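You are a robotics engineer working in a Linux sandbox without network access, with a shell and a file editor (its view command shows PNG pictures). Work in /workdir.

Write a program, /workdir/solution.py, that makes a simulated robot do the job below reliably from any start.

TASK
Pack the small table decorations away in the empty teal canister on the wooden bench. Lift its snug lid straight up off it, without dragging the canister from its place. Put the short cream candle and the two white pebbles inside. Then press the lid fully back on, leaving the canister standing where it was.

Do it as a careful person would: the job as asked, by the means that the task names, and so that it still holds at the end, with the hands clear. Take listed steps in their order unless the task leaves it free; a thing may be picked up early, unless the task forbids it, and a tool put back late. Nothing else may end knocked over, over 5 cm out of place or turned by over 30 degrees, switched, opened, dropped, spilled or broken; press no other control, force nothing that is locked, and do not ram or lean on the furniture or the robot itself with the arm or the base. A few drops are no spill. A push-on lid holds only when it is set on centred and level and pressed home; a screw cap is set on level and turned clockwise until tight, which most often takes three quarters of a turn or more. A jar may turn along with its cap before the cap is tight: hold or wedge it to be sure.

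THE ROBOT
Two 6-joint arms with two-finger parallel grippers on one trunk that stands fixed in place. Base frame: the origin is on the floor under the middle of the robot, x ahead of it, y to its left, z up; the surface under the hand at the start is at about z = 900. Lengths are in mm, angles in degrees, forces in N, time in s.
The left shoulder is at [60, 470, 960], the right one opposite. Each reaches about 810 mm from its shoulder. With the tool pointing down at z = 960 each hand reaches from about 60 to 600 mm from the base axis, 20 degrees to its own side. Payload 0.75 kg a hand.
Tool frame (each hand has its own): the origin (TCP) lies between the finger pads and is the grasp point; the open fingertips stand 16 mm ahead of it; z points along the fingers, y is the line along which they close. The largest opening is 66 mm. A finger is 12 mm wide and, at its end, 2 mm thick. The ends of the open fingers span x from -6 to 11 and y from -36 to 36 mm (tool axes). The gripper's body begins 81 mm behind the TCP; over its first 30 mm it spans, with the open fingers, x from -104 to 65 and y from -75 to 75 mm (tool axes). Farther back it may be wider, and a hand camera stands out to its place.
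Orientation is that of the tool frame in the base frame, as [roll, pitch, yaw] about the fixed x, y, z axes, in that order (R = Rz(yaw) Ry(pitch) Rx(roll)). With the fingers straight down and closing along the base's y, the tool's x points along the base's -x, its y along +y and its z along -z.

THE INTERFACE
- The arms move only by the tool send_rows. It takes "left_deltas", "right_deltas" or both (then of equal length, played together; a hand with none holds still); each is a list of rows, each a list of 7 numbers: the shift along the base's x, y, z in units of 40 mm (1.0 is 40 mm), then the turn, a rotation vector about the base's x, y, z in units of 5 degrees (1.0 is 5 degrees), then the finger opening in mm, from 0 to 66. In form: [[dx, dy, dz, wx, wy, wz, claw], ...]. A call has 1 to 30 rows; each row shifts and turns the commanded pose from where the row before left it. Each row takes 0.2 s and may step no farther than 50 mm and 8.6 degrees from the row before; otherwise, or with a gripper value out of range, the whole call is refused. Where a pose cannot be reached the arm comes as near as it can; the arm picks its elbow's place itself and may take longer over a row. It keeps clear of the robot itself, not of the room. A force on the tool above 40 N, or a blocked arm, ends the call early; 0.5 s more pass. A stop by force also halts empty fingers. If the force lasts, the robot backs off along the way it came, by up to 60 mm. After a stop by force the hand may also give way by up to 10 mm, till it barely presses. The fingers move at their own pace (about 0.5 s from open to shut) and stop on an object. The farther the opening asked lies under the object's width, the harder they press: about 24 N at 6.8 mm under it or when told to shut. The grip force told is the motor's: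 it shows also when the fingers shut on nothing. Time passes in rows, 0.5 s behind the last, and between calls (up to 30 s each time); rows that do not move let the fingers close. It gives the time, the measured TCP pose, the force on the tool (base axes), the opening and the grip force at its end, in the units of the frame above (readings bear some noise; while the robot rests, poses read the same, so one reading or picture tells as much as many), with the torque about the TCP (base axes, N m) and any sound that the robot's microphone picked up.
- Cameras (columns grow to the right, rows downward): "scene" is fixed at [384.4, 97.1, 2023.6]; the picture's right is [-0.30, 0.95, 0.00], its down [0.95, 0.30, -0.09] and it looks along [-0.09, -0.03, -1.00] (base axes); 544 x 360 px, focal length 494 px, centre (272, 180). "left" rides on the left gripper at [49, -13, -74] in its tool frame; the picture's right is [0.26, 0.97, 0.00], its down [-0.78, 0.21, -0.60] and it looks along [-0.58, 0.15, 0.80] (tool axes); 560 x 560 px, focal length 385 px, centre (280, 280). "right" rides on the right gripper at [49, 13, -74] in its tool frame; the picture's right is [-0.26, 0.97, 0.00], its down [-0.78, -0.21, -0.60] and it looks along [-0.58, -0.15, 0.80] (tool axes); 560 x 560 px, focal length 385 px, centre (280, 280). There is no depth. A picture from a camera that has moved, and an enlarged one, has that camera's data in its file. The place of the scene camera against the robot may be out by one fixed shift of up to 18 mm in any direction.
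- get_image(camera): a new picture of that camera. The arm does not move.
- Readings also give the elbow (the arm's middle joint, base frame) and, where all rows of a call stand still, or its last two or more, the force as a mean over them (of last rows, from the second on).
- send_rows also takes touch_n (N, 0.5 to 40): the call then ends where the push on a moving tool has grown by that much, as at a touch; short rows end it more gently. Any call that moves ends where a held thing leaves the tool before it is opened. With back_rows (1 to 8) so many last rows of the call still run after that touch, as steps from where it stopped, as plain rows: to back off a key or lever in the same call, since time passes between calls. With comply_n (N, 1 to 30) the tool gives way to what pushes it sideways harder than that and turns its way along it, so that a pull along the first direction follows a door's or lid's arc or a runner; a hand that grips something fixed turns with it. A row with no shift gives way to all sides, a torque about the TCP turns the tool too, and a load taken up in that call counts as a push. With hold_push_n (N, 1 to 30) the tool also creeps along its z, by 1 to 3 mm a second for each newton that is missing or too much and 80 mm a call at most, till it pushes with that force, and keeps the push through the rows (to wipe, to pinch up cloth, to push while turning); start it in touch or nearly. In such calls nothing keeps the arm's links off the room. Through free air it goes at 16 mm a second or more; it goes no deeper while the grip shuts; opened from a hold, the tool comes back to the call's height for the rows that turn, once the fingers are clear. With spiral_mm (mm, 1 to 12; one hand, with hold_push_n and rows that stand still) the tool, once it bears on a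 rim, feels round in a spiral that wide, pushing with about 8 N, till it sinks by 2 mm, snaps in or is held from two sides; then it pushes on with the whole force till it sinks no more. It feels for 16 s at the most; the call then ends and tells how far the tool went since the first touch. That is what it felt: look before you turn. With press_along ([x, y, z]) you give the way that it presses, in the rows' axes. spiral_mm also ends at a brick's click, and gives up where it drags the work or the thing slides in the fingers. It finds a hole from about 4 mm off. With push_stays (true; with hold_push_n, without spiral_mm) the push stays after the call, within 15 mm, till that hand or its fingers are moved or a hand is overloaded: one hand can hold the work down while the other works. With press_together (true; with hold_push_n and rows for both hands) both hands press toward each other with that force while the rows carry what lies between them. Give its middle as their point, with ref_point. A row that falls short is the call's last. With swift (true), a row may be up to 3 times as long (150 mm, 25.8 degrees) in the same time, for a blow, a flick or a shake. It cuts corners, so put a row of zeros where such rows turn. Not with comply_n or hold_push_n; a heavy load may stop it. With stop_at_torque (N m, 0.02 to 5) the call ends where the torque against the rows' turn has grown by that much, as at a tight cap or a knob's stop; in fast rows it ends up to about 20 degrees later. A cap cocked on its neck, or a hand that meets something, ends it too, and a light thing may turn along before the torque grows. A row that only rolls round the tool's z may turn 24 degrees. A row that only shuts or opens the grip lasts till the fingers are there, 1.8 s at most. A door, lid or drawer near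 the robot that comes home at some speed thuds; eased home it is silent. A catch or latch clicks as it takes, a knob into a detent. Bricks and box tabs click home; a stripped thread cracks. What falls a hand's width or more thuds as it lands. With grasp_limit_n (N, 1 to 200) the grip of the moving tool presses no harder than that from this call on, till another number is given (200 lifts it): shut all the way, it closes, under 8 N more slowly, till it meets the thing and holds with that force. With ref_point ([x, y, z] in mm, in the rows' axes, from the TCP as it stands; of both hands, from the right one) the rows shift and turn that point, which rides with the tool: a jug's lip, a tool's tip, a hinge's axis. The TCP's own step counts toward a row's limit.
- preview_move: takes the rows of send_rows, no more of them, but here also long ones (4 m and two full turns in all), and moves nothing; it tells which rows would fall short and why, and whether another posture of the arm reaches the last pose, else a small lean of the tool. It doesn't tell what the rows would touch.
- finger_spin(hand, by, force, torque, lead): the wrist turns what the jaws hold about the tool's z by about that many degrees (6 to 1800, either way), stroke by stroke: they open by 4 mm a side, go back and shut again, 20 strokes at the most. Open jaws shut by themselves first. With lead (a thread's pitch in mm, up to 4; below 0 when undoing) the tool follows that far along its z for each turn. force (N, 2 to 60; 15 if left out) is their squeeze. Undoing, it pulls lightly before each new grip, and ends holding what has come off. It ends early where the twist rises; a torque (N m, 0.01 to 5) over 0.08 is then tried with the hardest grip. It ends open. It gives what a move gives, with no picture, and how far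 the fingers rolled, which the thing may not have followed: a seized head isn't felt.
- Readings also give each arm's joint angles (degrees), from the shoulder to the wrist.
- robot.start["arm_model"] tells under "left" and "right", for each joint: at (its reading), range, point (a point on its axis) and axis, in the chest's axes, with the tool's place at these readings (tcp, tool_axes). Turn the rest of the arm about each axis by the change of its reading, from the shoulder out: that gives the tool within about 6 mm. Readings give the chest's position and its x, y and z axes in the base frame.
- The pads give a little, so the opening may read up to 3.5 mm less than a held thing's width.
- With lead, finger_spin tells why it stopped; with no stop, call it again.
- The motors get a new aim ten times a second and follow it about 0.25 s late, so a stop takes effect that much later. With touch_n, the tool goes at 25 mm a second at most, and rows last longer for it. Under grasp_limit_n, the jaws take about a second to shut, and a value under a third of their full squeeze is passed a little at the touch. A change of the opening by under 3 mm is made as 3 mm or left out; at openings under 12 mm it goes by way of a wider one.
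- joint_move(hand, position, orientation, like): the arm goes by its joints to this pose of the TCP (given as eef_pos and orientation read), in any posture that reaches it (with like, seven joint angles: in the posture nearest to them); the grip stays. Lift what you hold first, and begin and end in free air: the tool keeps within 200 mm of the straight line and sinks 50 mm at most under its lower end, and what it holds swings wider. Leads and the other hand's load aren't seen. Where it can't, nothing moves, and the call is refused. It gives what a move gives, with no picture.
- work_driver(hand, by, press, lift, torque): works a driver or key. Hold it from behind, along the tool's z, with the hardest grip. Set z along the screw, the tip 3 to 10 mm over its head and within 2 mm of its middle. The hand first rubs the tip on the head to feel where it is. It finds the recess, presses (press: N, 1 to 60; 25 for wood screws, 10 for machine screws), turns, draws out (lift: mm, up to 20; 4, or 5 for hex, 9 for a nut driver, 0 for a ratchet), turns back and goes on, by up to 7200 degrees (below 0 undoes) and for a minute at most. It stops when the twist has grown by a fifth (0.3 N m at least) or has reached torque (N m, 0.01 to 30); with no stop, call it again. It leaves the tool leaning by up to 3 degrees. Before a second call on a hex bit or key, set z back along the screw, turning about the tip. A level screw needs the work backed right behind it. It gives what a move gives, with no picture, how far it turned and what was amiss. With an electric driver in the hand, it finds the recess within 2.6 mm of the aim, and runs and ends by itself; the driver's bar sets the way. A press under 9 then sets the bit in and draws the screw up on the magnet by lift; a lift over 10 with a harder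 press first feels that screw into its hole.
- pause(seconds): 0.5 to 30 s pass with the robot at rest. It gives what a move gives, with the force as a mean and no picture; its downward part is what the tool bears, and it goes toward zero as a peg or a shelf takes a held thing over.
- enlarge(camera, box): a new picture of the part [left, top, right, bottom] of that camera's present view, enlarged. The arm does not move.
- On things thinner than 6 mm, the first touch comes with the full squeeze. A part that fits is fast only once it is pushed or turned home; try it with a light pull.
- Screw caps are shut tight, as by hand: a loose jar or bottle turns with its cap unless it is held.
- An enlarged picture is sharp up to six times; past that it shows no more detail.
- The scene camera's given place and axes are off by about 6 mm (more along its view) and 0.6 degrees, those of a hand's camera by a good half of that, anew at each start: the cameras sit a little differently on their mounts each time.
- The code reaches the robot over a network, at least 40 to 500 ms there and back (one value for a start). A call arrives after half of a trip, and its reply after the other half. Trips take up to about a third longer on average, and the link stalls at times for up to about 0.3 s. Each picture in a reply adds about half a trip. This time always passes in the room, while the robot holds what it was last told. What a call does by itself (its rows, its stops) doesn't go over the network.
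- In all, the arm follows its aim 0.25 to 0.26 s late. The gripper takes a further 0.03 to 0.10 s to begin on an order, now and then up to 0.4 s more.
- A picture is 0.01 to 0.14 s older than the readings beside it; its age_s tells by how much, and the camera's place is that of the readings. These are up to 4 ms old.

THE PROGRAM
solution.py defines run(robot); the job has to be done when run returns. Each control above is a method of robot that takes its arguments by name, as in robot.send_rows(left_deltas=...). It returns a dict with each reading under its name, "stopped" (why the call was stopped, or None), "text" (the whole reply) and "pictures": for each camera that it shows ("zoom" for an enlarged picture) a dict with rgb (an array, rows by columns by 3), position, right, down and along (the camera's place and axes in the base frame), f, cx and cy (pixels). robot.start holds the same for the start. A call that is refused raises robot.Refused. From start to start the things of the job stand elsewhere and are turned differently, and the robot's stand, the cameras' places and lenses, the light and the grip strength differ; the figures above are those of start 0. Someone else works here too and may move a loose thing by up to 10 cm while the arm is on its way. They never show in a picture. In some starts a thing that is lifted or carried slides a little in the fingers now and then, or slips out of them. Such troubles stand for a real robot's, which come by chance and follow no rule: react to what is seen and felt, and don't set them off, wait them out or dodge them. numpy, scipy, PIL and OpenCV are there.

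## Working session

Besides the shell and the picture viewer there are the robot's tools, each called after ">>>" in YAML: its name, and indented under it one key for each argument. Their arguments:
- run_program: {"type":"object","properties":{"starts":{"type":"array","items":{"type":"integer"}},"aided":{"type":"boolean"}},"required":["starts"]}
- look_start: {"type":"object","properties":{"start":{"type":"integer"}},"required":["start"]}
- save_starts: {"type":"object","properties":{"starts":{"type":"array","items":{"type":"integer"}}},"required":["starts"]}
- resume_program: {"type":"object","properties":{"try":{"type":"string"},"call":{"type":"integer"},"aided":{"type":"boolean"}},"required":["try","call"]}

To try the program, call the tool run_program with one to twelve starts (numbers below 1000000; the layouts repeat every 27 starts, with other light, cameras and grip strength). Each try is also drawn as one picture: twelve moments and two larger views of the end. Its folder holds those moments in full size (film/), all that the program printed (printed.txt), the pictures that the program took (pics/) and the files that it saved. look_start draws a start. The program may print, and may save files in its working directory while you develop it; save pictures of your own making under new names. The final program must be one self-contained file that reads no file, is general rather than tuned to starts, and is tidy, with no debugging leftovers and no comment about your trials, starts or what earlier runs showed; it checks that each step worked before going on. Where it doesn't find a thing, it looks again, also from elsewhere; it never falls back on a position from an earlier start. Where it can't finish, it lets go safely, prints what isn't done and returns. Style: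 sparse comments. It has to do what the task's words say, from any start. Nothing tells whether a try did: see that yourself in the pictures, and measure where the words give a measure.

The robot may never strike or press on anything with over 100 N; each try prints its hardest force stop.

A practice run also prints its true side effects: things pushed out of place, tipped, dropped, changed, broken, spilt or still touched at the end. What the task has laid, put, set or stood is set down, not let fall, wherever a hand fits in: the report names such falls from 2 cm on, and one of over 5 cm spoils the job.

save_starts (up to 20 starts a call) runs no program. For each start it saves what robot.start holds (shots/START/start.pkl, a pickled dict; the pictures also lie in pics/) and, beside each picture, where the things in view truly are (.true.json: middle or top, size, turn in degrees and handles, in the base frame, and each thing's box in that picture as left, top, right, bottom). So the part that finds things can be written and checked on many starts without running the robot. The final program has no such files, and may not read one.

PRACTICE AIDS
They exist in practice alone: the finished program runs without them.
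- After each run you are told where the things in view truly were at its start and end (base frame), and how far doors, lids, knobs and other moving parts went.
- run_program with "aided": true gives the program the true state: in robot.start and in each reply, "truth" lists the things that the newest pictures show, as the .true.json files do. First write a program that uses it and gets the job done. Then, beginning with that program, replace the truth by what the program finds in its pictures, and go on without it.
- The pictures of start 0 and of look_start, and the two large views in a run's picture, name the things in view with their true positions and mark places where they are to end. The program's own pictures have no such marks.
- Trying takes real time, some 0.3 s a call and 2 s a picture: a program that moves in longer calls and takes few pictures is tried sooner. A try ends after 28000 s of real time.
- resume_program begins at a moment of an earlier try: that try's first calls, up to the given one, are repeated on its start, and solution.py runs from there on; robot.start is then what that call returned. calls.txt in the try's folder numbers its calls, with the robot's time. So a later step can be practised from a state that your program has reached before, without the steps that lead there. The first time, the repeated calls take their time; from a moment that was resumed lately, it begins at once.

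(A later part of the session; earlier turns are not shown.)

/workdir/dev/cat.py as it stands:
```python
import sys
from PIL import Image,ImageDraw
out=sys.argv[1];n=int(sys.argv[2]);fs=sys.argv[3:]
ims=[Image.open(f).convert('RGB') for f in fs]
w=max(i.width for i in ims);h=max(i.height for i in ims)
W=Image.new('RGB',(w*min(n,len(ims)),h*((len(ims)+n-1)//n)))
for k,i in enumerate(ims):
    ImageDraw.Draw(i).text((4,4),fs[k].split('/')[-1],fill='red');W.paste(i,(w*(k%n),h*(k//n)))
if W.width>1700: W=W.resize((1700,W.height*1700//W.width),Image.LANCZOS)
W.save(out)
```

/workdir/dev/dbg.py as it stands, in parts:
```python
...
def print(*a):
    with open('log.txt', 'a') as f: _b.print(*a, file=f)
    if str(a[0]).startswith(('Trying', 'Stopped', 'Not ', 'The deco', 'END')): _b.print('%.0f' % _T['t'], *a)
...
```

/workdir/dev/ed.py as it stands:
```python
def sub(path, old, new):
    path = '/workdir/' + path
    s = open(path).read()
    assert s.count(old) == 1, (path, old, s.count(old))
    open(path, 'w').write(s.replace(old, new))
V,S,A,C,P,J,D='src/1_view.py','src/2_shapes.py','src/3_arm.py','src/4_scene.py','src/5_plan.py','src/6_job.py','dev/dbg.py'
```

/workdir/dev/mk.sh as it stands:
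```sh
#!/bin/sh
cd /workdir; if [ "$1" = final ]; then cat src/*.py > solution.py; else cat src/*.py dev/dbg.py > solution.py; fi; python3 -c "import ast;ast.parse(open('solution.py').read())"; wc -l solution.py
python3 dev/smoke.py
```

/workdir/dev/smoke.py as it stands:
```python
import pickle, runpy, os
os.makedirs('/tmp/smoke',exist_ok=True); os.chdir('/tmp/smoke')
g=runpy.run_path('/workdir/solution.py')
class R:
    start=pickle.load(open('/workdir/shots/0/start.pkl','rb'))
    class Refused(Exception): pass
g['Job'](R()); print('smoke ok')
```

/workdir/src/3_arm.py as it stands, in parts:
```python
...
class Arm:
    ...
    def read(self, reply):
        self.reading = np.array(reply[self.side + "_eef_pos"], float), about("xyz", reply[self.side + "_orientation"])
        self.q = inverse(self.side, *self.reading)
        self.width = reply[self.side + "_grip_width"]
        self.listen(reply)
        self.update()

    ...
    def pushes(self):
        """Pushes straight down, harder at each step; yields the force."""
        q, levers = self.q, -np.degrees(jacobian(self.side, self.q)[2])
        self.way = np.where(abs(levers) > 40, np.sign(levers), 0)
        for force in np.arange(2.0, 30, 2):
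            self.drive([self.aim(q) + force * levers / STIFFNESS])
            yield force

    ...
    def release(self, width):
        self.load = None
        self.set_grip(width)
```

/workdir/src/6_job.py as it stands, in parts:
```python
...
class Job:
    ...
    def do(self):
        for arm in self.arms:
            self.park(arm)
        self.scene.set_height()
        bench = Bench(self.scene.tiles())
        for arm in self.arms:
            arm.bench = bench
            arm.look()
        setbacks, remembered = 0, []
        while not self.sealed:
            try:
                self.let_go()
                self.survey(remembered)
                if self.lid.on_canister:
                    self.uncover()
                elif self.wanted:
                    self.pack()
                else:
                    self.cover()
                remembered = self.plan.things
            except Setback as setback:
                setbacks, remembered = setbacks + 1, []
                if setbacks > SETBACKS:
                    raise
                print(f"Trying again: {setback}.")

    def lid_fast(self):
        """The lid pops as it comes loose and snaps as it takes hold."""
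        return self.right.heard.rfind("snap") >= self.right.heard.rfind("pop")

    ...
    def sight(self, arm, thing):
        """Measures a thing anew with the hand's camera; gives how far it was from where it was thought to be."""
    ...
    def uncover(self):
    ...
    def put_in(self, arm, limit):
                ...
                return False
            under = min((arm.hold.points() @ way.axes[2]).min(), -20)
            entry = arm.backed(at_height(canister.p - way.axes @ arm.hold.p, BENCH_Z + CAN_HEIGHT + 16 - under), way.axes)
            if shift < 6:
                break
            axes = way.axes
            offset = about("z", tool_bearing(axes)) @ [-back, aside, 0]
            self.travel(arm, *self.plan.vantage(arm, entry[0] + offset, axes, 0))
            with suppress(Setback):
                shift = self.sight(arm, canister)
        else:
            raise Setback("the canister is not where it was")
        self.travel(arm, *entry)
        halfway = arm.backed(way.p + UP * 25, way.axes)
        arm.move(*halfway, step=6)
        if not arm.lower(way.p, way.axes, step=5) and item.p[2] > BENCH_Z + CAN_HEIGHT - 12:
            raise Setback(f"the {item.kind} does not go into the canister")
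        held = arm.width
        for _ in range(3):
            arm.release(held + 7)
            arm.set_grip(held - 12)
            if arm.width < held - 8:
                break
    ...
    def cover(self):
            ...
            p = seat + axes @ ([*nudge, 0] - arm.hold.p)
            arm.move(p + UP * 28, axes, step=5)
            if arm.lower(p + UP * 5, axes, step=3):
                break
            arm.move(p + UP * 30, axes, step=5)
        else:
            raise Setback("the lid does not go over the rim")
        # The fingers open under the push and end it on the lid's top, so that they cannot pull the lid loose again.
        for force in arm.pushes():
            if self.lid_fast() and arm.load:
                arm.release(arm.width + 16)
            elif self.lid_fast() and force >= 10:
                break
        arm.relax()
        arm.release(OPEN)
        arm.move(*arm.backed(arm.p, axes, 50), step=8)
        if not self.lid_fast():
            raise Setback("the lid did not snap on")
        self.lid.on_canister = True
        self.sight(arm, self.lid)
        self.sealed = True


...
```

```bash
cd /workdir; for d in runs/029_*; do echo == $d; grep -E "sight#.*canister|way_in|Trying|held#.*candle" $d/log.txt | cut -c1-140 | head -12; done; echo; grep -B22 -A8 "Trying" runs/029_start4/log.txt | cut -c1-200
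```

```text
== runs/029_start1
  73.5   held#6 candle [552.6 164.5 954.9] m1.00 dhold [ 0.6 -0.   0.4] tilt [-0.  -1.9  0. ]  reg[ 0.5 -0.   0.2]
  73.5 way_in cinf p[ 448.1  -49.7 1028.3] swing-90 lean0 item[ 14.2  10.8 100.5]
  78.8   held#7 candle [387.2  77.9 954.8] m1.00 dhold [-0.  -0.  -0.2] tilt [-0.   0.1  0. ]  reg[-0.5 -0.4  0.3]
 119.6   held#10 candle [389.2  77.4 958.1] m0.99 dhold [-0.3 -0.5  0.8] tilt [-0.4 -0.8  0.3]  reg[-0.3 -0.2  0.1]
 119.6 way_in c10.3 p[ 464.6  -51.4 1029.6] swing-44 lean36 item[20.7 -0.2 98.7]
 125.0   held#11 candle [ 446.1  -50.  1090.7] m0.93 dhold [ 0.1  0.1 -0.6] tilt [ 0.  -0.5 -0.1]  reg[-0.3 -0.2 -0.2]
 125.0   sight#12 right canister [445.2 -52.2 902.5] m1.00 d [-0.5 -0.6  2.5] reg[-0.3 -0.2 -0.2]
 125.0 way_in c9.6 p[ 464.2  -51.9 1032.1] swing-44 lean36 item[20.2 -0.1 99.1]
 166.8 way_in cinf p[ 447.5  -50.5 1028.3] swing-90 lean0 item[  5.5   4.2 118.6]
 210.2 way_in c15.8 p[ 444.8  -27.8 1011.4] swing43 lean28 item[ -0.3  26.8 102.2]
 215.8   sight#17 right canister [444.9 -51.6 902.3] m0.91 d [-0.2  0.8  2.3] NOREG
 215.8 way_in c16.0 p[ 444.6  -27.7 1023.2] swing43 lean32 item[ -0.3  26.7 111.8]
== runs/029_start12
  78.4   held#6 candle [363.7 120.5 955. ] m0.73 dhold [0.5 0.1 0.7] tilt [-0.4 -0.8  0.3]  reg[ 0.2 -0.3  1.9]
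  78.4 way_in c9.3 p[ 273.5 -131.4 1029.6] swing72 lean36 item[-12.6  17.7  98.3]
  86.1   held#7 candle [ 287.5 -152.7 1087.1] m0.71 dhold [ 1.9  0.  -0.3] tilt [ 0.1  0.7 -0. ]  reg[ 0.4 -2.3 -0. ]
  86.1   sight#8 right canister [ 283.3 -147.2  902.3] m0.80 d [-1.1 -0.3  2.3] reg[ 0.4 -2.3 -0. ]
  86.1 way_in c9.0 p[ 272.4 -131.7 1031.9] swing72 lean36 item[-11.6  16.3  97.4]
 129.2 way_in cinf p[ 286.1 -146.1 1030.6] swing-90 lean0 item[  4.5   1.8 119.3]
 177.1 way_in c14.1 p[ 308.9 -144.9 1017.2] swing-43 lean28 item[ 27.9   2.5 105.4]
 184.0   sight#13 right canister [ 282.9 -147.   902.2] m0.96 d [-0.5  0.2 -0.1] reg[-0.2 -0.   0.2]
 184.0 way_in c13.1 p[ 308.4 -144.7 1017.1] swing-43 lean28 item[ 27.9   2.5 105.4]
 227.9 way_in cinf p[ 285.6 -145.9 1030.5] swing-90 lean0 item[  5.7   2.3 117.2]
 278.2 way_in c13.0 p[ 308.4 -144.7 1000.9] swing-43 lean32 item[28.8  2.6 88.6]
 286.6   sight#18 right canister [ 283.2 -146.7  901.9] m1.00 d [ 0.3  0.4 -0.3] reg[-0.3 -0.   0.2]
== runs/029_start16
  81.5   held#6 candle [441.5 142.7 958.1] m0.98 dhold [-0.5  0.1  0.3] tilt [-0.3 -1.2  0.2]  reg[ 0.  -0.2  0.2]
  81.5 way_in c10.1 p[ 364.9  -72.5 1025.6] swing29 lean28 item[ 18.5 -11.8  96.2]
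  88.7   held#7 candle [ 351.2  -65.3 1091.1] m0.99 dhold [ 0.2  0.  -0.2] tilt [ 0.2 -0.5 -0.1]  reg[ 0.3 -0.8  0.9]
  88.7   sight#8 left canister [348.  -61.  901.8] m0.92 d [-0.1  0.7  1.8] reg[ 0.3 -0.8  0.9]
  88.7 way_in c9.3 p[ 364.8  -71.8 1027.3] swing29 lean28 item[ 18.3 -11.6  96.3]
 135.5 way_in c17.6 p[ 340.8  -83.5 1024.9] swing-43 lean36 item[ -8.3 -26.1 114. ]
 184.8 way_in c13.8 p[ 349.4  -36.3 1018.5] swing29 lean28 item[  1.5  26.3 105.3]
 190.2   sight#13 right canister [347.4 -61.5 903.2] m0.76 d [-0.6 -0.5  1.4] NOREG
 190.2 way_in c12.9 p[ 348.8  -36.8 1019.9] swing29 lean28 item[  1.5  26.3 105.3]
 238.4 way_in c19.0 p[ 340.2  -84.  1026.3] swing-43 lean36 item[ -8.1 -24.9 112.2]
 288.3 way_in c13.1 p[ 348.9  -35.9 1002. ] swing29 lean32 item[ 1.6 27.7 87.6]
 293.4   sight#18 right canister [347.9 -60.7 903.1] m0.90 d [ 0.5  0.8 -0.1] NOREG
== runs/029_start33
  72.0   held#6 candle [427.   87.6 958.3] m0.98 dhold [ 0.3 -0.1  1. ] tilt [ 0.1 -0.7 -0.1]  NOREG
  72.0 way_in c9.1 p[ 346.7  -36.4 1025.6] swing-58 lean28 item[ -9.5 -17.8  95.7]
  78.6   held#7 candle [ 358.2  -24.6 1090. ] m0.70 dhold [ 0.6  0.  -0.7] tilt [-0.2  0.7  0.3]  reg[-1.1 -1.5  1. ]
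  78.6   sight#8 left canister [356.  -18.6 900. ] m0.78 d [0. 0. 0.] reg[-1.1 -1.5  1. ]
  78.6 way_in c8.3 p[ 346.7  -36.4 1025.6] swing-58 lean28 item[ -9.  -17.   96.1]
  80.8   held#9 candle [ 364.5   -9.6 1092.2] m0.62 dhold [-0. -0. -0.] tilt [ 0.1 -0.1 -0.1]  reg[-0.9  0.2 -0.4]
  80.8   sight#10 left canister [356.  -18.6 900. ] m0.78 d [0. 0. 0.] reg[-0.9  0.2 -0.4]
  80.8 way_in c8.3 p[ 346.7  -36.4 1025.6] swing-58 lean28 item[ -9.  -17.   96.1]
  84.7   held#11 candle [ 441.    -0.1 1083.7] m0.62 dhold [-0.8 -0.3  0.9] tilt [-0.2  0.1  0.2]  NOREG
  84.7   sight#12 left canister [356.  -18.6 900. ] m0.78 d [0. 0. 0.] NOREG
  84.7 way_in c8.0 p[ 346.7  -36.4 1025.6] swing-58 lean28 item[ -9.9 -17.9  95.7]
  88.4   held#13 candle [ 335.1   59.  1091.9] m0.75 dhold [ 0.2  0.2 -0.3] tilt [ 0.2  1.  -0.1]  reg[0.3 0.2 0. ]
== runs/029_start4
 103.3   held#6 candle [490.2 236.  953.6] m1.00 dhold [-1.5 -0.1  0.5] tilt [-0.1 -1.4  0.1]  reg[-0.3  0.6  0.2]
 103.3 way_in c10.8 p[ 354.6  -74.6 1027.6] swing-29 lean32 item[  0.2 -18.9  95.9]
 113.0   held#7 candle [ 360.9  -63.  1092.8] m0.75 dhold [-0.1 -0.1  0.1] tilt [ 0.2  0.4 -0.1]  reg[ 3.5 -2.5  0.8]
 113.0   sight#8 left canister [353.4 -56.7 903.5] m0.97 d [-1.   1.3  3.5] reg[ 3.5 -2.5  0.8]
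 113.0 way_in c9.7 p[ 353.6  -76.3 1031.1] swing-29 lean32 item[  0.1 -22.1  95.8]
 169.0 way_in c16.6 p[376.3 -71.8 998.8] swing29 lean32 item[ 25.  -14.2  88.6]
 176.7   sight#11 left canister [353.5 -58.1 902.1] m0.74 d [-0.5  1.2  2.1] reg[-0.3 -0.5 -0.2]
 176.7 way_in c15.9 p[ 375.8  -70.6 1000.9] swing29 lean32 item[ 25.1 -14.1  88.6]
 234.1 way_in c18.0 p[ 377.1  -71.7 1017.4] swing29 lean32 item[ 23.6 -13.3 106.8]
 243.9   sight#14 left canister [352.5 -58.6 903.7] m0.75 d [-2.   0.4  3.7] reg[-0.4  0.1 -0.7]
 243.9 way_in c18.8 p[ 375.3  -71.5 1016. ] swing29 lean32 item[ 23.8 -13.4 101.7]
 280.5   sight#15 right canister [354.  -59.6 902.2] m1.00 d [-0.6 -0.6  2.2] reg[-0.2  0.2  0.5]
== runs/029_start8
  70.7   held#6 candle [425.6 175.1 958.1] m0.99 dhold [0.6 0.  0.6] tilt [-0.  -0.9  0. ]  reg[-0.1 -0.3  0.2]
  70.7 way_in c13.5 p[ 396.   -44.5 1029.3] swing15 lean32 item[  9.4  -8.6 101.4]
  77.8   held#7 candle [ 392.6  -43.4 1092.1] m0.85 dhold [ 0.5  0.2 -0.3] tilt [ 0.4 -1.3 -0.2]  reg[1.2 0.8 0.3]
  77.8   sight#8 left canister [390.7 -39.8 902.5] m0.69 d [-0.5  0.2  2.5] reg[1.2 0.8 0.3]
  77.8 way_in c13.2 p[ 395.5  -44.3 1031.8] swing15 lean32 item[  9.1  -8.1 101.4]
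 119.6 way_in c22.3 p[ 399.2  -64.5 1021.5] swing-14 lean36 item[  8.3 -26.8 112.5]
 128.0   sight#11 left canister [391.6 -40.9 901.8] m0.90 d [-0.2 -0.   1.8] reg[0.2 0.1 0.5]
 128.0 way_in c22.6 p[ 398.8  -63.9 1020.1] swing-14 lean36 item[  8.1 -26.2 109.3]
 173.7 way_in c21.4 p[404.9 -61.6 995.4] swing-0 lean32 item[ 15.  -23.7  86.4]
 180.7   sight#14 left canister [391.7 -40.7 902.6] m0.95 d [-0.  -0.   2.6] reg[-0.   0.  -0.1]
 180.7 way_in c22.5 p[ 398.9  -63.7 1020.9] swing-14 lean36 item[  8.3 -26.8 109.5]
 211.1   sight#15 right canister [390.7 -41.2 903.1] m1.00 d [-1.  -0.6  3.1] reg[ 0.1 -0.   0.2]

 243.9   sight#14 left canister [352.5 -58.6 903.7] m0.75 d [-2.   0.4  3.7] reg[-0.4  0.1 -0.7]
 243.9 way_in c18.8 p[ 375.3  -71.5 1016. ] swing29 lean32 item[ 23.8 -13.4 101.7]
 254.8    lower to [ 375.3  -71.5 1016. ] off [ 1.6 -1.2 -0.3] 1033.1 1020.7 1024.0 1015.8
 257.0 set_grip 35 -> 35.3 z1015.3
 258.8 set_grip 16 -> 16.2 z1014.7
 272.3 survey lid [ 409.4 -243.4  900. ] m0.95 | canister [354.5 -59.  900. ] m0.66
 280.5   sight#15 right canister [354.  -59.6 902.2] m1.00 d [-0.6 -0.6  2.2] reg[-0.2  0.2  0.5]
 283.6   sight#16 right canister [353.7 -58.6 902.8] m0.99 d [-0.2  1.   0.6] reg[-0.1 -0.1 -0. ]
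 289.3   sight#17 right lid [ 409.8 -243.3  900.2] m0.97 d [0.3 0.1 0.2] reg[-0.  -0.2 -1.1]
 292.7   sight#18 right lid [ 409.1 -243.9  900.2] m0.98 d [-0.7 -0.6 -0. ] reg[ 0.3  0.3 -0. ]
 305.2    lower to [ 408.9 -244.   945.6] off [-1.   0.1  0.3] 972.2 968.5 964.4 957.9 954.1 949.8 945.9
 307.0 set_grip 0 -> 19.8 z945.7
 313.0 pick right lid w18.7 c0.0 p[ 408.8 -244.6  987.5] swing0 lean15
 318.2   held#19 lid [ 355.5  -55.  1060.5] m0.97 dhold [-3.4 -0.1  0.6] tilt [-0.4 -4.3  0.1]  NOREG
 331.9    lower to [ 353.1  -58.9 1074.1] off [-0.1  0.2 -2.5] 1093.4 1093.3 1088.6 1086.3 1085.8 1081.5 1076.6 1071.6
 333.2    >> ['heard: snap']  p [ 352.3  -59.8 1068.6] w 18.7
 333.2    push 2 moved [-0.7 -1.  -3. ] lid z 1023.2765178212084
 334.9 set_grip 35 -> 34.9 z1068.2
 336.2    push 4 moved [-0.8 -0.7 -3.5] lid z 
 337.7    push 6 moved [-0.8 -0.9 -3.6] lid z 
 338.9    push 8 moved [-0.8 -0.9 -3.6] lid z 
 340.6    >> [] stopped in row 1 (right hand): the force on the tool passed its limit at 40 N (the readings are from after the stop); the commanded pose is now the measured one p [ 352.2  -59.7 1068.3
Trying again: the right arm was stopped: stopped in row 1 (right hand): the force on the tool passed its limit at 40 N (the readings are from after the stop); the commanded pose is now the measured on
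 350.9 survey lid [ 352.1  -58.6 1021. ] m0.91 | canister [352.1 -58.6 900. ] m0.00
 357.4   sight#20 right lid [ 353.7  -59.  1022.4] m0.97 d [ 1.7 -0.4  1.4] reg[0.1 0.3 0. ]
 360.9   sight#21 right lid [ 353.4  -58.8 1023. ] m0.98 d [-0.3  0.2  0.6] reg[-0.  -0.  -0.1]
 372.9    lower to [ 353.3  -58.9 1068.5] off [1.  1.1 0.9] 1092.5 1091.7 1085.4 1081.7 1077.9 1072.9 1069.4
 374.8    >> ['heard: pop']  p [ 353.9  -58.2 1070.5] w 19.1
 374.8 set_grip 0 -> 19.1 z1070.5
 380.5 pick right lid w19.1 c0.0 p[ 354.6  -58.7 1113.4] swing10 lean15
 380.5 place c1.8 p[ 412.6 -248.1  947.4] swing-0 lean15
```

```bash
cd /workdir; awk '$1>330 && $1<342' runs/029_start4/trace.txt | cut -c1-120; python3 - <<'EOF'
import glob,re
for d in sorted(glob.glob('runs/02[89]_*')):
    L=open(d+'/log.txt').read().splitlines()
    ts=[float(l.split()[0]) for l in L if '   push ' in l]
    T=open(d+'/trace.txt').read().splitlines()
    o=[]
    for l in T:
        t=float(l.split()[0])
        if ts[0]-1.5<=t<=ts[-1]+2.5 and len(o)<14:
            F=[float(v) for v in re.search(r'F\[(.*?)\]',l).group(1).split()]
            p=[float(v) for v in re.search(r'p\[(.*?)\]',l).group(1).split()]
            o.append('%.1f/%.0f%s%s'%(p[2]-1060,F[2],'s' if 'snap' in l else '','o' if float(re.search(r' w([\d.]+)',l).group(1))>25 else ''))
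    print(d[5:],' '.join(o))
EOF
python3 dev/cat.py dev/v.png 4 runs/029_start33/fit008_canister.jpg runs/029_start33/fit010_canister.jpg runs/029_start33/fit012_canister.jpg runs/029_start33/fit014_canister.jpg; grep -E "sight#.*canister" runs/029_start33/log.txt
```

```text
 330.6 r p[ 353.9  -58.8 1076.6] F[18.5 24.8 11.1] w18.7 lean11.0 way[ 1 -1  1 -1 -1 -1] bias[ 0.1 -0.5  1.3  0.1 -1.   
 331.9 r p[ 353.   -58.7 1071.6] F[18.1 25.7 11.8] w18.7 lean10.8 way[ 1 -1  1 -1 -1 -1] bias[ 0.2 -0.7  1.5  0.1 -1.   
 333.2 r p[ 352.3  -59.8 1068.6] F[-10.6 -16.9  -7.8] w18.7 lean10.3 way[0 1 1 0 1 0] bias[ 0.2 -0.7  1.3  0.1 -0.9  0.2
 334.9 r p[ 352.2  -59.5 1068.2] F[2.  0.  8.1] w34.9 lean10.2 way[0 1 1 0 1 0] bias[ 0.2 -0.7  1.3  0.1 -0.9  0.2] 
 336.2 r p[ 352.2  -59.5 1068.1] F[ 7.9  9.9 18.3] w34.9 lean10.3 way[0 1 1 0 1 0] bias[ 0.2 -0.7  1.3  0.1 -0.9  0.2] 
 337.7 r p[ 352.2  -59.7 1068. ] F[ 1.2 -0.8 11.7] w34.9 lean10.4 way[0 1 1 0 1 0] bias[ 0.2 -0.7  1.3  0.1 -0.9  0.2] 
 338.9 r p[ 352.2  -59.7 1068. ] F[11.7 13.6 28.1] w34.9 lean10.4 way[0 1 1 0 1 0] bias[ 0.2 -0.7  1.3  0.1 -0.9  0.2] 
 340.6 r p[ 352.2  -59.7 1068.3] F[ 8.4 11.2 10.5] w34.9 lean10.5 way[0 1 1 0 1 0] bias[ 0.2 -0.7  1.3  0.1 -0.9  0.2] 
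028_start28 11.4/-7 10.4/-1s 11.0/-1o 10.4/10o 10.2/13o 10.2/11o 10.1/18o 12.1/-10o
028_start30 17.5/10 12.6/9 11.6/-2s 12.1/-2o 11.9/15o 11.4/13o 11.4/22o 11.6/9o 14.0/9o
028_start33 14.7/11 10.0/6s 10.1/4o 9.6/-0o 9.5/10o 9.4/10o 9.3/32o 9.6/15o
028_start35 14.9/11 10.9/6 9.7/4s 9.1/1o 9.0/6o 9.0/4o 8.9/18o 10.0/6o 9.9/6o
028_start36 17.2/8 14.0/8 9.8/13s 9.1/4o 9.1/7o 9.0/15o 9.0/14o 9.0/19o 8.8/10o 9.1/5o
028_start39 22.3/8 15.1/8 12.8/2 10.0/5 8.1/10s 8.6/11o 8.4/14o 8.4/17o 8.3/-2o 11.4/-2o
029_start1 16.6/9 10.4/6s 10.2/3o 8.7/20o 8.7/6o 8.7/7o 8.7/10o 8.8/-4o
029_start12 13.8/8 10.9/8 8.2/6 7.0/2s 7.2/9o 7.2/10o 7.1/24o 7.2/-5o 7.9/-4o
029_start16 14.2/9 9.9/1 7.8/-2s 8.8/-1o 8.1/15o 8.0/11o 8.0/20o 8.2/11o
029_start33 16.2/10 9.8/7s 9.8/4o 9.6/5o 9.5/14o 9.4/18o 9.4/21o 10.7/-11o
029_start4 11.6/12 8.6/-8s 8.2/8o 8.1/18o 8.0/12o 8.0/28o 8.3/10o 24.0/-14o 40.8/-15o 98.6/7o 107.5/-16o 56.4/9o 39.1/4o 32.5/12o
029_start8 16.6/8 11.3/2 10.1/11s 9.8/-1o 9.6/16o 9.4/22o 9.3/25o 9.6/-4o 10.1/-4o
  78.6   sight#8 left canister [356.  -18.6 900. ] m0.78 d [0. 0. 0.] reg[-1.1 -1.5  1. ]
  80.8   sight#10 left canister [356.  -18.6 900. ] m0.78 d [0. 0. 0.] reg[-0.9  0.2 -0.4]
  84.7   sight#12 left canister [356.  -18.6 900. ] m0.78 d [0. 0. 0.] NOREG
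  88.4   sight#14 left canister [357.4 -17.1 903.1] m0.85 d [1.4 1.5 3.1] reg[0.3 0.2 0. ]
 139.3   sight#17 right canister [357.  -18.1 902.3] m1.00 d [1.1 0.1 2.3] reg[0.2 0.3 0.2]
 189.0   sight#20 left canister [357.3 -16.9 902.7] m0.99 d [1.6 1.5 2.7] reg[-0.8  0.7  1. ]
 217.4   sight#21 right canister [354.7 -19.3 902.8] m1.00 d [1.5 0.1 2.8] reg[ 0.1  0.1 -0. ]
 219.3   sight#22 right canister [354.6 -18.7 902.7] m1.00 d [-0.1  0.6 -0.1] reg[ 0. -0. -0.]
```

View /workdir/dev/v.png

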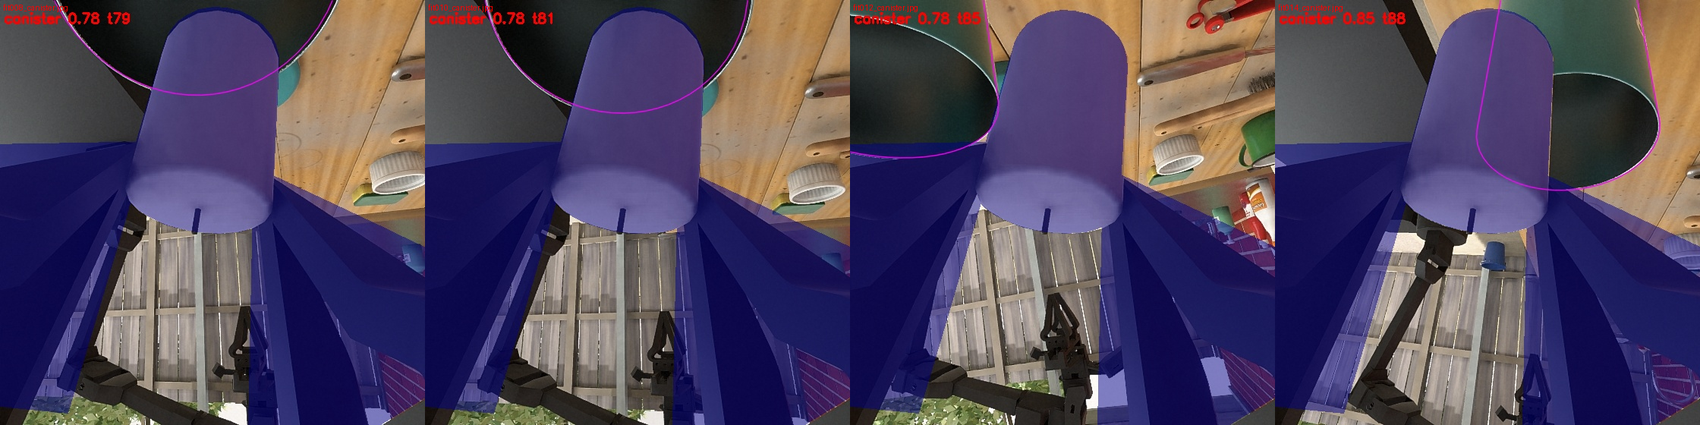

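```bash
cd /workdir; python3 - <<'EOF'
import sys; sys.path.insert(0,'/workdir/dev')
from ed import *
sub(J,'''        for force in arm.pushes():
            if self.lid_fast() and arm.load:
                arm.release(arm.width + 16)
            elif self.lid_fast() and force >= 10:
                break
''','''        with suppress(Setback):
            for force in arm.pushes():
                if self.lid_fast() and arm.load:
                    arm.release(arm.width + 16)
                elif self.lid_fast() and force >= 6:
                    break
''')
sub(J,'''        self.sight(arm, self.lid)
        self.sealed = True
''','''        self.sight(arm, self.lid)
''')
sub(J,'''                if self.lid.on_canister:
                    self.uncover()
''','''                if self.lid.on_canister and self.lid_fast() and not self.wanted:
                    self.sealed = True
                elif self.lid.on_canister:
                    self.uncover()
''')
EOF
dev/mk.sh
```

```text
1333 solution.py
smoke ok
```

>>> run_program:
  starts: [29,31,32,34,37,38,40,41]

```text
start 29: the program ran to its end; ended at 411 s after 259 calls; force stops 0; side effects: none; picture: runs/030_start29/film.png
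truly, at the start (base frame, mm): canister middle [402.0, -160.0, 967.0], turned -42.0 degrees; candle middle [450.0, 230.0, 934.0], turned 174.0 degrees; pebble middle [492.0, 68.0, 910.0], turned 159.0 degrees; pebble middle [282.0, 169.0, 911.0], turned 126.0 degrees; lid middle [402.0, -160.0, 1043.0], turned -42.0 degrees; ramekin middle [590.0, -550.0, 923.0], turned -90.0 degrees; dip dish middle [580.0, 570.0, 915.0], turned -90.0 degrees; fifth drink can ring pull middle [595.0, 702.0, 1014.0], turned to -0.0 degrees (shut 0.0, open 100.0); drink can middle [590.0, 700.0, 958.0], turned -70.0 degrees; sponge middle [590.0, -680.0, 916.0]; dinner plate middle [650.0, 370.0, 912.0], turned -90.0 degrees
truly, at the end (base frame, mm): canister middle [401.0, -161.0, 967.0], turned -42.0 degrees; candle middle [419.0, -171.0, 938.0], turned 68.0 degrees; pebble middle [372.0, -182.0, 916.0], turned -48.0 degrees; pebble middle [419.0, -135.0, 918.0], turned 168.0 degrees; lid middle [401.0, -161.0, 1043.0], turned -43.0 degrees; ramekin middle [590.0, -550.0, 923.0], turned -90.0 degrees; sponge middle [590.0, -680.0, 916.0]
truly, parts that move: fifth drink can ring pull turns from 0 (shut) to 100 (open) degrees: -0 at the start, -0 to -0 on the way, -0 at the end
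410 The decorations are packed and the lid is on.
410 END t 410.3 cpu 57

start 31: the program ran to its end; ended at 275 s after 178 calls; force stops 0; side effects: none; picture: runs/030_start31/film.png
truly, at the start (base frame, mm): canister middle [359.0, -47.0, 967.0], turned 82.0 degrees; candle middle [494.0, 245.0, 934.0], turned 8.0 degrees; pebble middle [498.0, 129.0, 910.0], turned -61.0 degrees; pebble middle [419.0, 267.0, 911.0], turned -174.0 degrees; ramekin middle [640.0, -500.0, 923.0], turned -90.0 degrees; dip dish middle [630.0, 620.0, 915.0], turned -90.0 degrees; lid middle [359.0, -47.0, 1043.0], turned 82.0 degrees; sponge middle [640.0, -630.0, 916.0]
truly, at the end (base frame, mm): canister middle [360.0, -45.0, 967.0], turned 80.0 degrees; candle middle [380.0, -53.0, 938.0], turned -7.0 degrees; pebble middle [335.0, -66.0, 915.0], turned -10.0 degrees; pebble middle [354.0, -12.0, 917.0], turned -148.0 degrees; ramekin middle [640.0, -500.0, 923.0], turned -90.0 degrees; sponge middle [640.0, -630.0, 916.0]; lid middle [360.0, -45.0, 1043.0], turned 96.0 degrees
275 The decorations are packed and the lid is on.
275 END t 274.6 cpu 47

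start 32: the program ran to its end; ended at 327 s after 212 calls; force stops 0; side effects: none; picture: runs/030_start32/film.png
truly, at the start (base frame, mm): canister middle [422.0, -128.0, 967.0], turned 120.0 degrees; candle middle [416.0, 28.0, 934.0], turned 55.0 degrees; pebble middle [487.0, 71.0, 910.0], turned -77.0 degrees; pebble middle [322.0, 98.0, 911.0], turned 160.0 degrees; lid middle [422.0, -128.0, 1043.0], turned 120.0 degrees; dip dish middle [580.0, 570.0, 915.0], turned -90.0 degrees; ramekin middle [590.0, -550.0, 923.0], turned -90.0 degrees; fifth drink can ring pull middle [595.0, 702.0, 1014.0], turned to -0.0 degrees (shut 0.0, open 100.0); drink can middle [590.0, 700.0, 958.0], turned -70.0 degrees; sponge middle [590.0, -680.0, 916.0]; dinner plate middle [650.0, 370.0, 912.0], turned -90.0 degrees
truly, at the end (base frame, mm): canister middle [422.0, -128.0, 967.0], turned 121.0 degrees; pebble middle [436.0, -101.0, 916.0], turned -43.0 degrees; ramekin middle [590.0, -550.0, 923.0], turned -90.0 degrees; lid middle [422.0, -128.0, 1043.0], turned 112.0 degrees; sponge middle [590.0, -680.0, 916.0]; dinner plate middle [650.0, 370.0, 912.0], turned -90.0 degrees
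truly, parts that move: fifth drink can ring pull turns from 0 (shut) to 100 (open) degrees: -0 at the start, -0 to -0 on the way, -0 at the end
325 The decorations are packed and the lid is on.
325 END t 325.1 cpu 42

start 34: the program ran to its end; ended at 355 s after 233 calls; force stops 0; side effects: none; picture: runs/030_start34/film.png
truly, at the start (base frame, mm): canister middle [396.0, -60.0, 967.0], turned -116.0 degrees; candle middle [473.0, 378.0, 934.0], turned -32.0 degrees; pebble middle [512.0, 313.0, 910.0], turned -133.0 degrees; pebble middle [453.0, 155.0, 911.0], turned 66.0 degrees; ramekin middle [640.0, -450.0, 923.0], turned -90.0 degrees; sponge middle [640.0, -580.0, 916.0]; lid middle [396.0, -60.0, 1043.0], turned -116.0 degrees
truly, at the end (base frame, mm): canister middle [396.0, -61.0, 967.0], turned -114.0 degrees; pebble middle [378.0, -50.0, 915.0], turned 37.0 degrees; ramekin middle [640.0, -450.0, 923.0], turned -90.0 degrees; lid middle [396.0, -61.0, 1043.0], turned -105.0 degrees; sponge middle [640.0, -580.0, 916.0]
355 The decorations are packed and the lid is on.
355 END t 355.1 cpu 49

start 37: the program ran to its end; ended at 332 s after 221 calls; force stops 0; side effects: none; picture: runs/030_start37/film.png
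truly, at the start (base frame, mm): canister middle [338.0, -68.0, 967.0], turned 112.0 degrees; candle middle [479.0, 272.0, 934.0], turned 61.0 degrees; pebble middle [411.0, 244.0, 910.0], turned 20.0 degrees; pebble middle [385.0, 332.0, 911.0], turned 72.0 degrees; ramekin middle [590.0, -450.0, 923.0], turned -90.0 degrees; sponge middle [590.0, -580.0, 916.0]; lid middle [338.0, -68.0, 1043.0], turned 112.0 degrees; dip dish middle [580.0, 670.0, 915.0], turned -90.0 degrees; dinner plate middle [650.0, 470.0, 912.0], turned -90.0 degrees
truly, at the end (base frame, mm): canister middle [337.0, -68.0, 967.0], turned 113.0 degrees; pebble middle [304.0, -79.0, 918.0], turned 94.0 degrees; ramekin middle [590.0, -450.0, 923.0], turned -90.0 degrees; sponge middle [590.0, -580.0, 916.0]; lid middle [337.0, -68.0, 1043.0], turned 111.0 degrees; dip dish middle [580.0, 670.0, 915.0], turned -90.0 degrees; dinner plate middle [650.0, 470.0, 912.0], turned -90.0 degrees
330 The decorations are packed and the lid is on.
330 END t 330.5 cpu 54

start 38: the program ran to its end; ended at 363 s after 214 calls; force stops 0; side effects: none; picture: runs/030_start38/film.png
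truly, at the start (base frame, mm): canister middle [417.0, -125.0, 967.0], turned 132.0 degrees; candle middle [413.0, 311.0, 934.0], turned -47.0 degrees; pebble middle [403.0, 44.0, 910.0], turned -160.0 degrees; pebble middle [320.0, 53.0, 911.0], turned 146.0 degrees; lid middle [417.0, -125.0, 1043.0], turned 132.0 degrees; ramekin middle [640.0, -500.0, 923.0], turned -90.0 degrees; dip dish middle [630.0, 620.0, 915.0], turned -90.0 degrees; sponge middle [640.0, -630.0, 916.0]
truly, at the end (base frame, mm): canister middle [416.0, -126.0, 967.0], turned 131.0 degrees; candle middle [420.0, -142.0, 942.0], turned 20.0 degrees; lid middle [416.0, -126.0, 1043.0], turned 142.0 degrees; ramekin middle [640.0, -500.0, 923.0], turned -90.0 degrees; sponge middle [640.0, -630.0, 916.0]; dip dish middle [630.0, 620.0, 915.0], turned -90.0 degrees
362 The decorations are packed and the lid is on.
362 END t 361.6 cpu 41

start 40: the program ran to its end; ended at 442 s after 264 calls; force stops 0; side effects: none; picture: runs/030_start40/film.png
truly, at the start (base frame, mm): canister middle [430.0, -81.0, 967.0], turned -147.0 degrees; candle middle [499.0, 173.0, 934.0], turned -98.0 degrees; pebble middle [534.0, 88.0, 910.0], turned -162.0 degrees; pebble middle [430.0, 122.0, 911.0], turned -34.0 degrees; ramekin middle [640.0, -500.0, 923.0], turned -90.0 degrees; lid middle [430.0, -81.0, 1043.0], turned -147.0 degrees; dip dish middle [630.0, 620.0, 915.0], turned -90.0 degrees; sponge middle [640.0, -630.0, 916.0]
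truly, at the end (base frame, mm): canister middle [430.0, -81.0, 967.0], turned -147.0 degrees; pebble middle [450.0, -50.0, 917.0], turned -44.0 degrees; ramekin middle [640.0, -500.0, 923.0], turned -90.0 degrees; lid middle [430.0, -81.0, 1043.0], turned -157.0 degrees; dip dish middle [630.0, 620.0, 915.0], turned -90.0 degrees; sponge middle [640.0, -630.0, 916.0]
441 The decorations are packed and the lid is on.
441 END t 440.9 cpu 49

start 41: the program ran to its end; ended at 525 s after 291 calls; force stops 0; side effects: none; picture: runs/030_start41/film.png
truly, at the start (base frame, mm): candle middle [450.0, 152.0, 934.0], turned 105.0 degrees; pebble middle [381.0, 108.0, 910.0], turned -117.0 degrees; pebble middle [318.0, 94.0, 911.0], turned -1.0 degrees; fifth drink can ring pull middle [595.0, 652.0, 1014.0], turned to -0.0 degrees (shut 0.0, open 100.0); dip dish middle [580.0, 520.0, 915.0], turned -90.0 degrees; lid middle [325.0, -114.0, 1043.0], turned -150.0 degrees; drink can middle [590.0, 650.0, 958.0], turned -70.0 degrees; ramekin middle [590.0, -600.0, 923.0], turned -90.0 degrees
truly, at the end (base frame, mm): canister middle [325.0, -114.0, 967.0], turned -151.0 degrees; pebble middle [313.0, -82.0, 921.0], turned 88.0 degrees; lid middle [325.0, -114.0, 1043.0], turned -160.0 degrees; dip dish middle [580.0, 520.0, 915.0], turned -90.0 degrees; drink can middle [590.0, 650.0, 958.0], turned -70.0 degrees; ramekin middle [590.0, -600.0, 923.0], turned -90.0 degrees; dinner plate middle [650.0, 320.0, 912.0], turned -90.0 degrees
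truly, parts that move: fifth drink can ring pull turns from 0 (shut) to 100 (open) degrees: -0 at the start, -0 to -0 on the way, -0 at the end
126 Trying again: the candle is not where it was.
524 The decorations are packed and the lid is on.
524 END t 524.1 cpu 59
```

```bash
cd /workdir; grep -B8 -A14 "Trying" runs/030_start41/log.txt | cut -c1-190; for d in runs/030_*; do echo "$d $(grep -c '!!' $d/log.txt) $(grep -E 'sight#.*canister' $d/log.txt | awk '{for(i=1;i<=NF;i++) if($i ~ /^m[01]/) printf "%s ", $i}') NOREG $(grep -c NOREG $d/log.txt)"; done
```

```text
  87.2 place c0.6 p[400.7  42.7 962.4] swing-0 lean29
  87.2 way_in cinf p[ 325.3 -107.7 1028.3] swing-90 lean0 item[14.6  6.4 98.5]
  93.3   held#7 candle [401.6  40.9 955.9] m1.00 dhold [ 0.  -0.  -0.1] tilt [ 0. -0. -0.]  reg[-0.  -0.3 -0.1]
 102.2    lower to [400.7  42.7 961.3] off [1.6 0.4 1.7] 984.2 979.0 974.6 974.9 969.2 964.4 963.0
 105.0 set_grip 61 -> 60.8 z963.2
 121.9   sight#8 right candle [403.7  39.8 931.6] m1.00 d [-0.6 -0.6  1.5] reg[-1.8  0.3 -1. ]
 125.6   sight#9 right candle [403.7  39.8 931.6] m1.00 d [0. 0. 0.] reg[ 0.2  0.1 -0.2]
   !! pick the candle is not where it was
Trying again: the candle is not where it was.
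 153.0 survey lid [ 366.  -303.8  900. ] m1.00 | canister [ 322.1 -110.5  900. ] m0.77 | candle [326.1  -8.7 930. ] m0.96 | pebble [314.  102.2 910.5] m1.00 yaw177 sz[35.4 29.6] | pebble [37
 160.7   sight#10 left candle [325.5  -8.7 931.5] m0.98 d [-0.6  0.   1.5] reg[-0.1 -0.3  0.8]
 163.5   sight#11 left candle [325.3  -8.7 931.8] m0.96 d [-0.2  0.   0.3] reg[ 0.  -0.1  0.1]
 173.8    lower to [323.9  -6.  962.3] off [-0.7 -0.7 -1.1] 987.9 983.9 979.2 977.5 969.6 965.4 961.2
 175.5 set_grip 0 -> 42.7 z959.9
 177.8   held#12 candle [327.6  -5.4 957.2] m0.99 dhold [ 0.6 -0.2  0.5] tilt [-0.4 -1.8  0.2]  reg[0.1 0.  0.1]
 177.8 pick left candle w42.7 c0.0 p[326.5  -3.4 986.1] swing-1 lean30
 177.8 place c0.6 p[381.6  41.3 958.9] swing-0 lean28
 177.8 way_in cinf p[ 324.9 -109.3 1028.3] swing-90 lean0 item[ 14.1   6.5 102.2]
 181.6   held#13 candle [380.6  42.  956.4] m0.99 dhold [-0.   0.1  0.1] tilt [ 0.2  0.  -0.1]  reg[-0.1  0.2  0.1]
 195.1    lower to [381.4  41.3 958. ] off [0.6 0.3 2.4] 980.7 976.5 972.0 969.9 965.6 961.2 960.5 960.5 960.2 960.2 960.4
 197.9 set_grip 61 -> 60.8 z961.0
 214.6   sight#14 right candle [383.5  38.3 931.7] m1.00 d [ 0.9 -1.6  1.6] reg[-0.1 -0.1 -0.1]
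 218.2   sight#15 right candle [383.7  38.6 931.7] m1.00 d [ 0.2  0.3 -0.1] reg[ 0.  -0.  -0.3]
runs/030_start29 0 m0.70 m1.00 m1.00 m0.99 m1.00  NOREG 1
runs/030_start31 0 m0.98 m0.58 m0.66 m1.00 m0.99  NOREG 0
runs/030_start32 0 m0.94 m0.99 m0.95 m1.00 m1.00  NOREG 1
runs/030_start34 0 m0.81 m0.85 m0.62 m1.00 m1.00  NOREG 1
runs/030_start37 0 m0.98 m0.98 m0.98 m0.98 m1.00  NOREG 0
runs/030_start38 0 m0.67 m1.00 m0.74 m1.00 m1.00  NOREG 4
runs/030_start40 0 m0.72 m0.83 m0.99 m1.00 m1.00  NOREG 2
runs/030_start41 1 m0.76 m0.85 m0.93 m1.00 m1.00  NOREG 3
```

View /workdir/runs/030_start41/film.png

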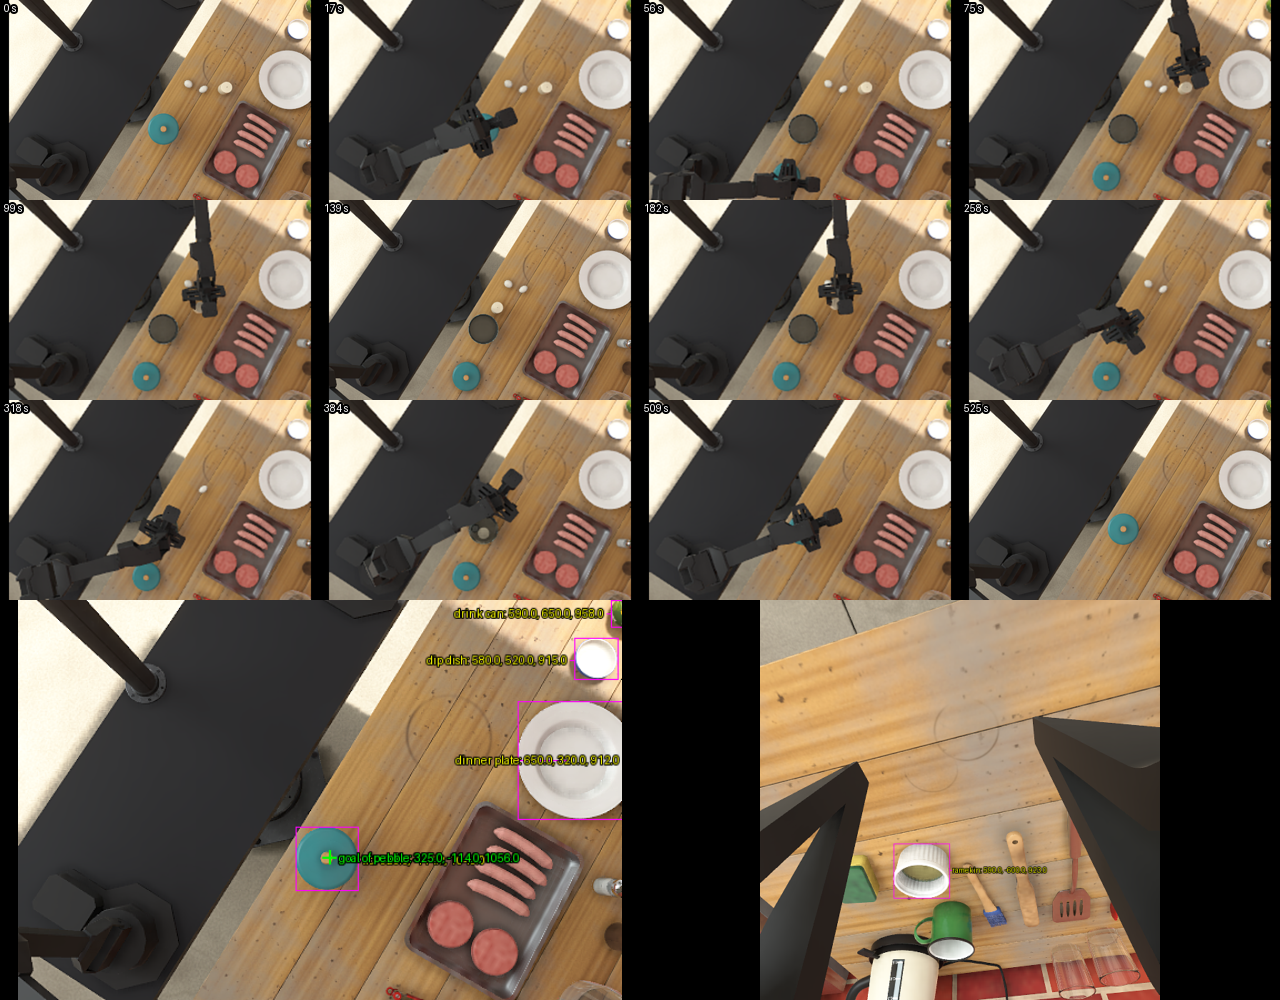

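```bash
cd /workdir; python3 - <<'EOF'
import glob,re,os
n=0
for d in sorted(glob.glob('runs/0*')):
    r=int(d[5:8])
    if r<17: continue
    f=d+'/log.txt' if os.path.exists(d+'/log.txt') else d+'/printed.txt'
    L=open(f).read().splitlines(); n+=1
    for i,l in enumerate(L):
        if l.startswith('Trying again') and ('slip' in l or 'not where' in l and r not in (26,27)):
            if any('Trying: drop' in x for x in L[max(0,i-7):i]): continue
            print(d[5:],l[14:]); 
            if 'slip' in l:
                for x in L[max(0,i-5):i]: print('       ',x[:170])
print(n)
EOF
```

```text
019_start6 the candle is not where it was.
020_start6 the canister is not where it was.
020_start6 the canister is not where it was.
020_start9 the candle slipped out of the fingers.
         110.9 set_grip 0 -> 42.6 z962.3
         112.9 pick right candle w42.6 c0.0 p[446.1  -2.  984.2] swing-21 lean25
         112.9   held#10 candle [448.2  -1.4 952.1] m1.00 dhold [-0.1 -0.2  0. ] tilt [ 0.4 -1.7 -0.2]  reg[ 0.3 -0.2 -1.4]
         112.9 way_in c7.9 p[ 505.7 -158.8 1021.6] swing-58 lean24 item[20.7 -8.6 90.8]
         115.5    >> [] stopped in row 5 (right hand): the held thing left the tool; the commanded pose is now the measured one p [ 445.5   -3.8 1039.3] w 0.0
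020_start9 the candle slipped out of the fingers.
         150.6   sight#12 right candle [454.   -8.3 930.9] m1.00 d [ 0.  -0.4 -0.4] reg[-0.1  0.2  0.1]
         158.7    lower to [451.   -8.8 963.4] off [-1.4  0.3 -0.6] 988.8 981.9 976.9 976.0 969.7 968.6 962.8
         160.1 set_grip 0 -> 42.6 z961.6
         163.0    >> [] stopped in row 7 (right hand): the held thing left the tool; the commanded pose is now the measured one p [451.8  -9.7 986. ] w 0.0
           !! pick the candle slipped out of the fingers
020_start9 the candle slipped out of the fingers.
         197.0   sight#14 right candle [455.2   6.  931.5] m0.93 d [-0.1  0.1 -0.2] reg[0. 0. 0.]
         204.6    lower to [452.6   4.5 964. ] off [-0.8  0.4  0.2] 989.0 983.5 978.6 976.2 972.4 966.8 964.3
         206.0 set_grip 0 -> 42.6 z963.8
         208.6    >> [] stopped in row 7 (right hand): the held thing left the tool; the commanded pose is now the measured one p [453.6   4.2 985.7] w 0.8
           !! pick the candle slipped out of the fingers
023_start11 the candle is not where it was.
023_start11 the candle slipped out of the fingers.
          87.8   held#8 candle [500.3 308.2 947.1] m0.74 dhold [ 6.3 -0.4  7.2] tilt [ 0.9  0.2 -0.5]  reg[0.2 0.  0.2]
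          87.8 place c0.5 p[489.1  20.1 970.9] swing0 lean30
          87.8 way_in cinf p[ 432.3 -137.9 1028.3] swing-90 lean0 item[19.8 12.3 92.7]
          93.6    >> [] stopped in row 14 (left hand): the held thing left the tool; the commanded pose is now the measured one p [492.   76.  996.4] w 0.0
          95.5 set_grip 20 -> 20.2 z996.6
023_start12 the candle is not where it was.
023_start13 the candle is not where it was.
024_start9 the candle is not where it was.
025_start19 the candle is not where it was.
026_start4 the lid slipped out of the fingers.
         151.5    lower to [ 350.3 -405.7  950.7] off [-0.  -1.2 -0.5] 978.2 972.0 968.7 963.3 959.2 953.9 950.2
         153.4 set_grip 0 -> 19.8 z949.3
         159.2 pick right lid w19.8 c0.0 p[ 349.9 -406.9  990.8] swing-10 lean15
         162.7    >> ['heard: thud'] stopped in row 9 (right hand): the held thing left the tool; the commanded pose is now the measured one p [ 348.3 -397.2 1134.3] w 0.0
         164.6 set_grip 20 -> 20.2 z1134.4
027_start12 the candle slipped out of the fingers.
          78.7    lower to [361.1 119.1 954.9] off [-1.1  0.4 -1.3] 978.8 973.1 971.3 966.8 962.2 958.8 956.9 953.7
          80.2 set_grip 0 -> 42.5 z954.6
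          82.9    >> [] stopped in row 7 (right hand): the held thing left the tool; the commanded pose is now the measured one p [359.  119.2 984.5] w 0.9
          84.4 set_grip 20 -> 19.9 z984.1
           !! pick the candle slipped out of the fingers
028_start30 the lid slipped out of the fingers.
         374.6    lower to [ 351.7 -189.4  945.4] off [ 0.7 -0.1  1. ] 969.6 964.9 963.1 956.5 953.4 950.8 946.6 946.4 946.4
         376.1 set_grip 0 -> 19.9 z946.7
         380.6 pick right lid w19.9 c0.0 p[ 351.8 -191.4  987.8] swing10 lean30
         382.9    >> [] stopped in row 6 (right hand): the held thing left the tool; the commanded pose is now the measured one p [ 350.8 -190.9 1079.8] w 0.0
         384.3 set_grip 20 -> 19.9 z1079.8
030_start41 the candle is not where it was.
74
```

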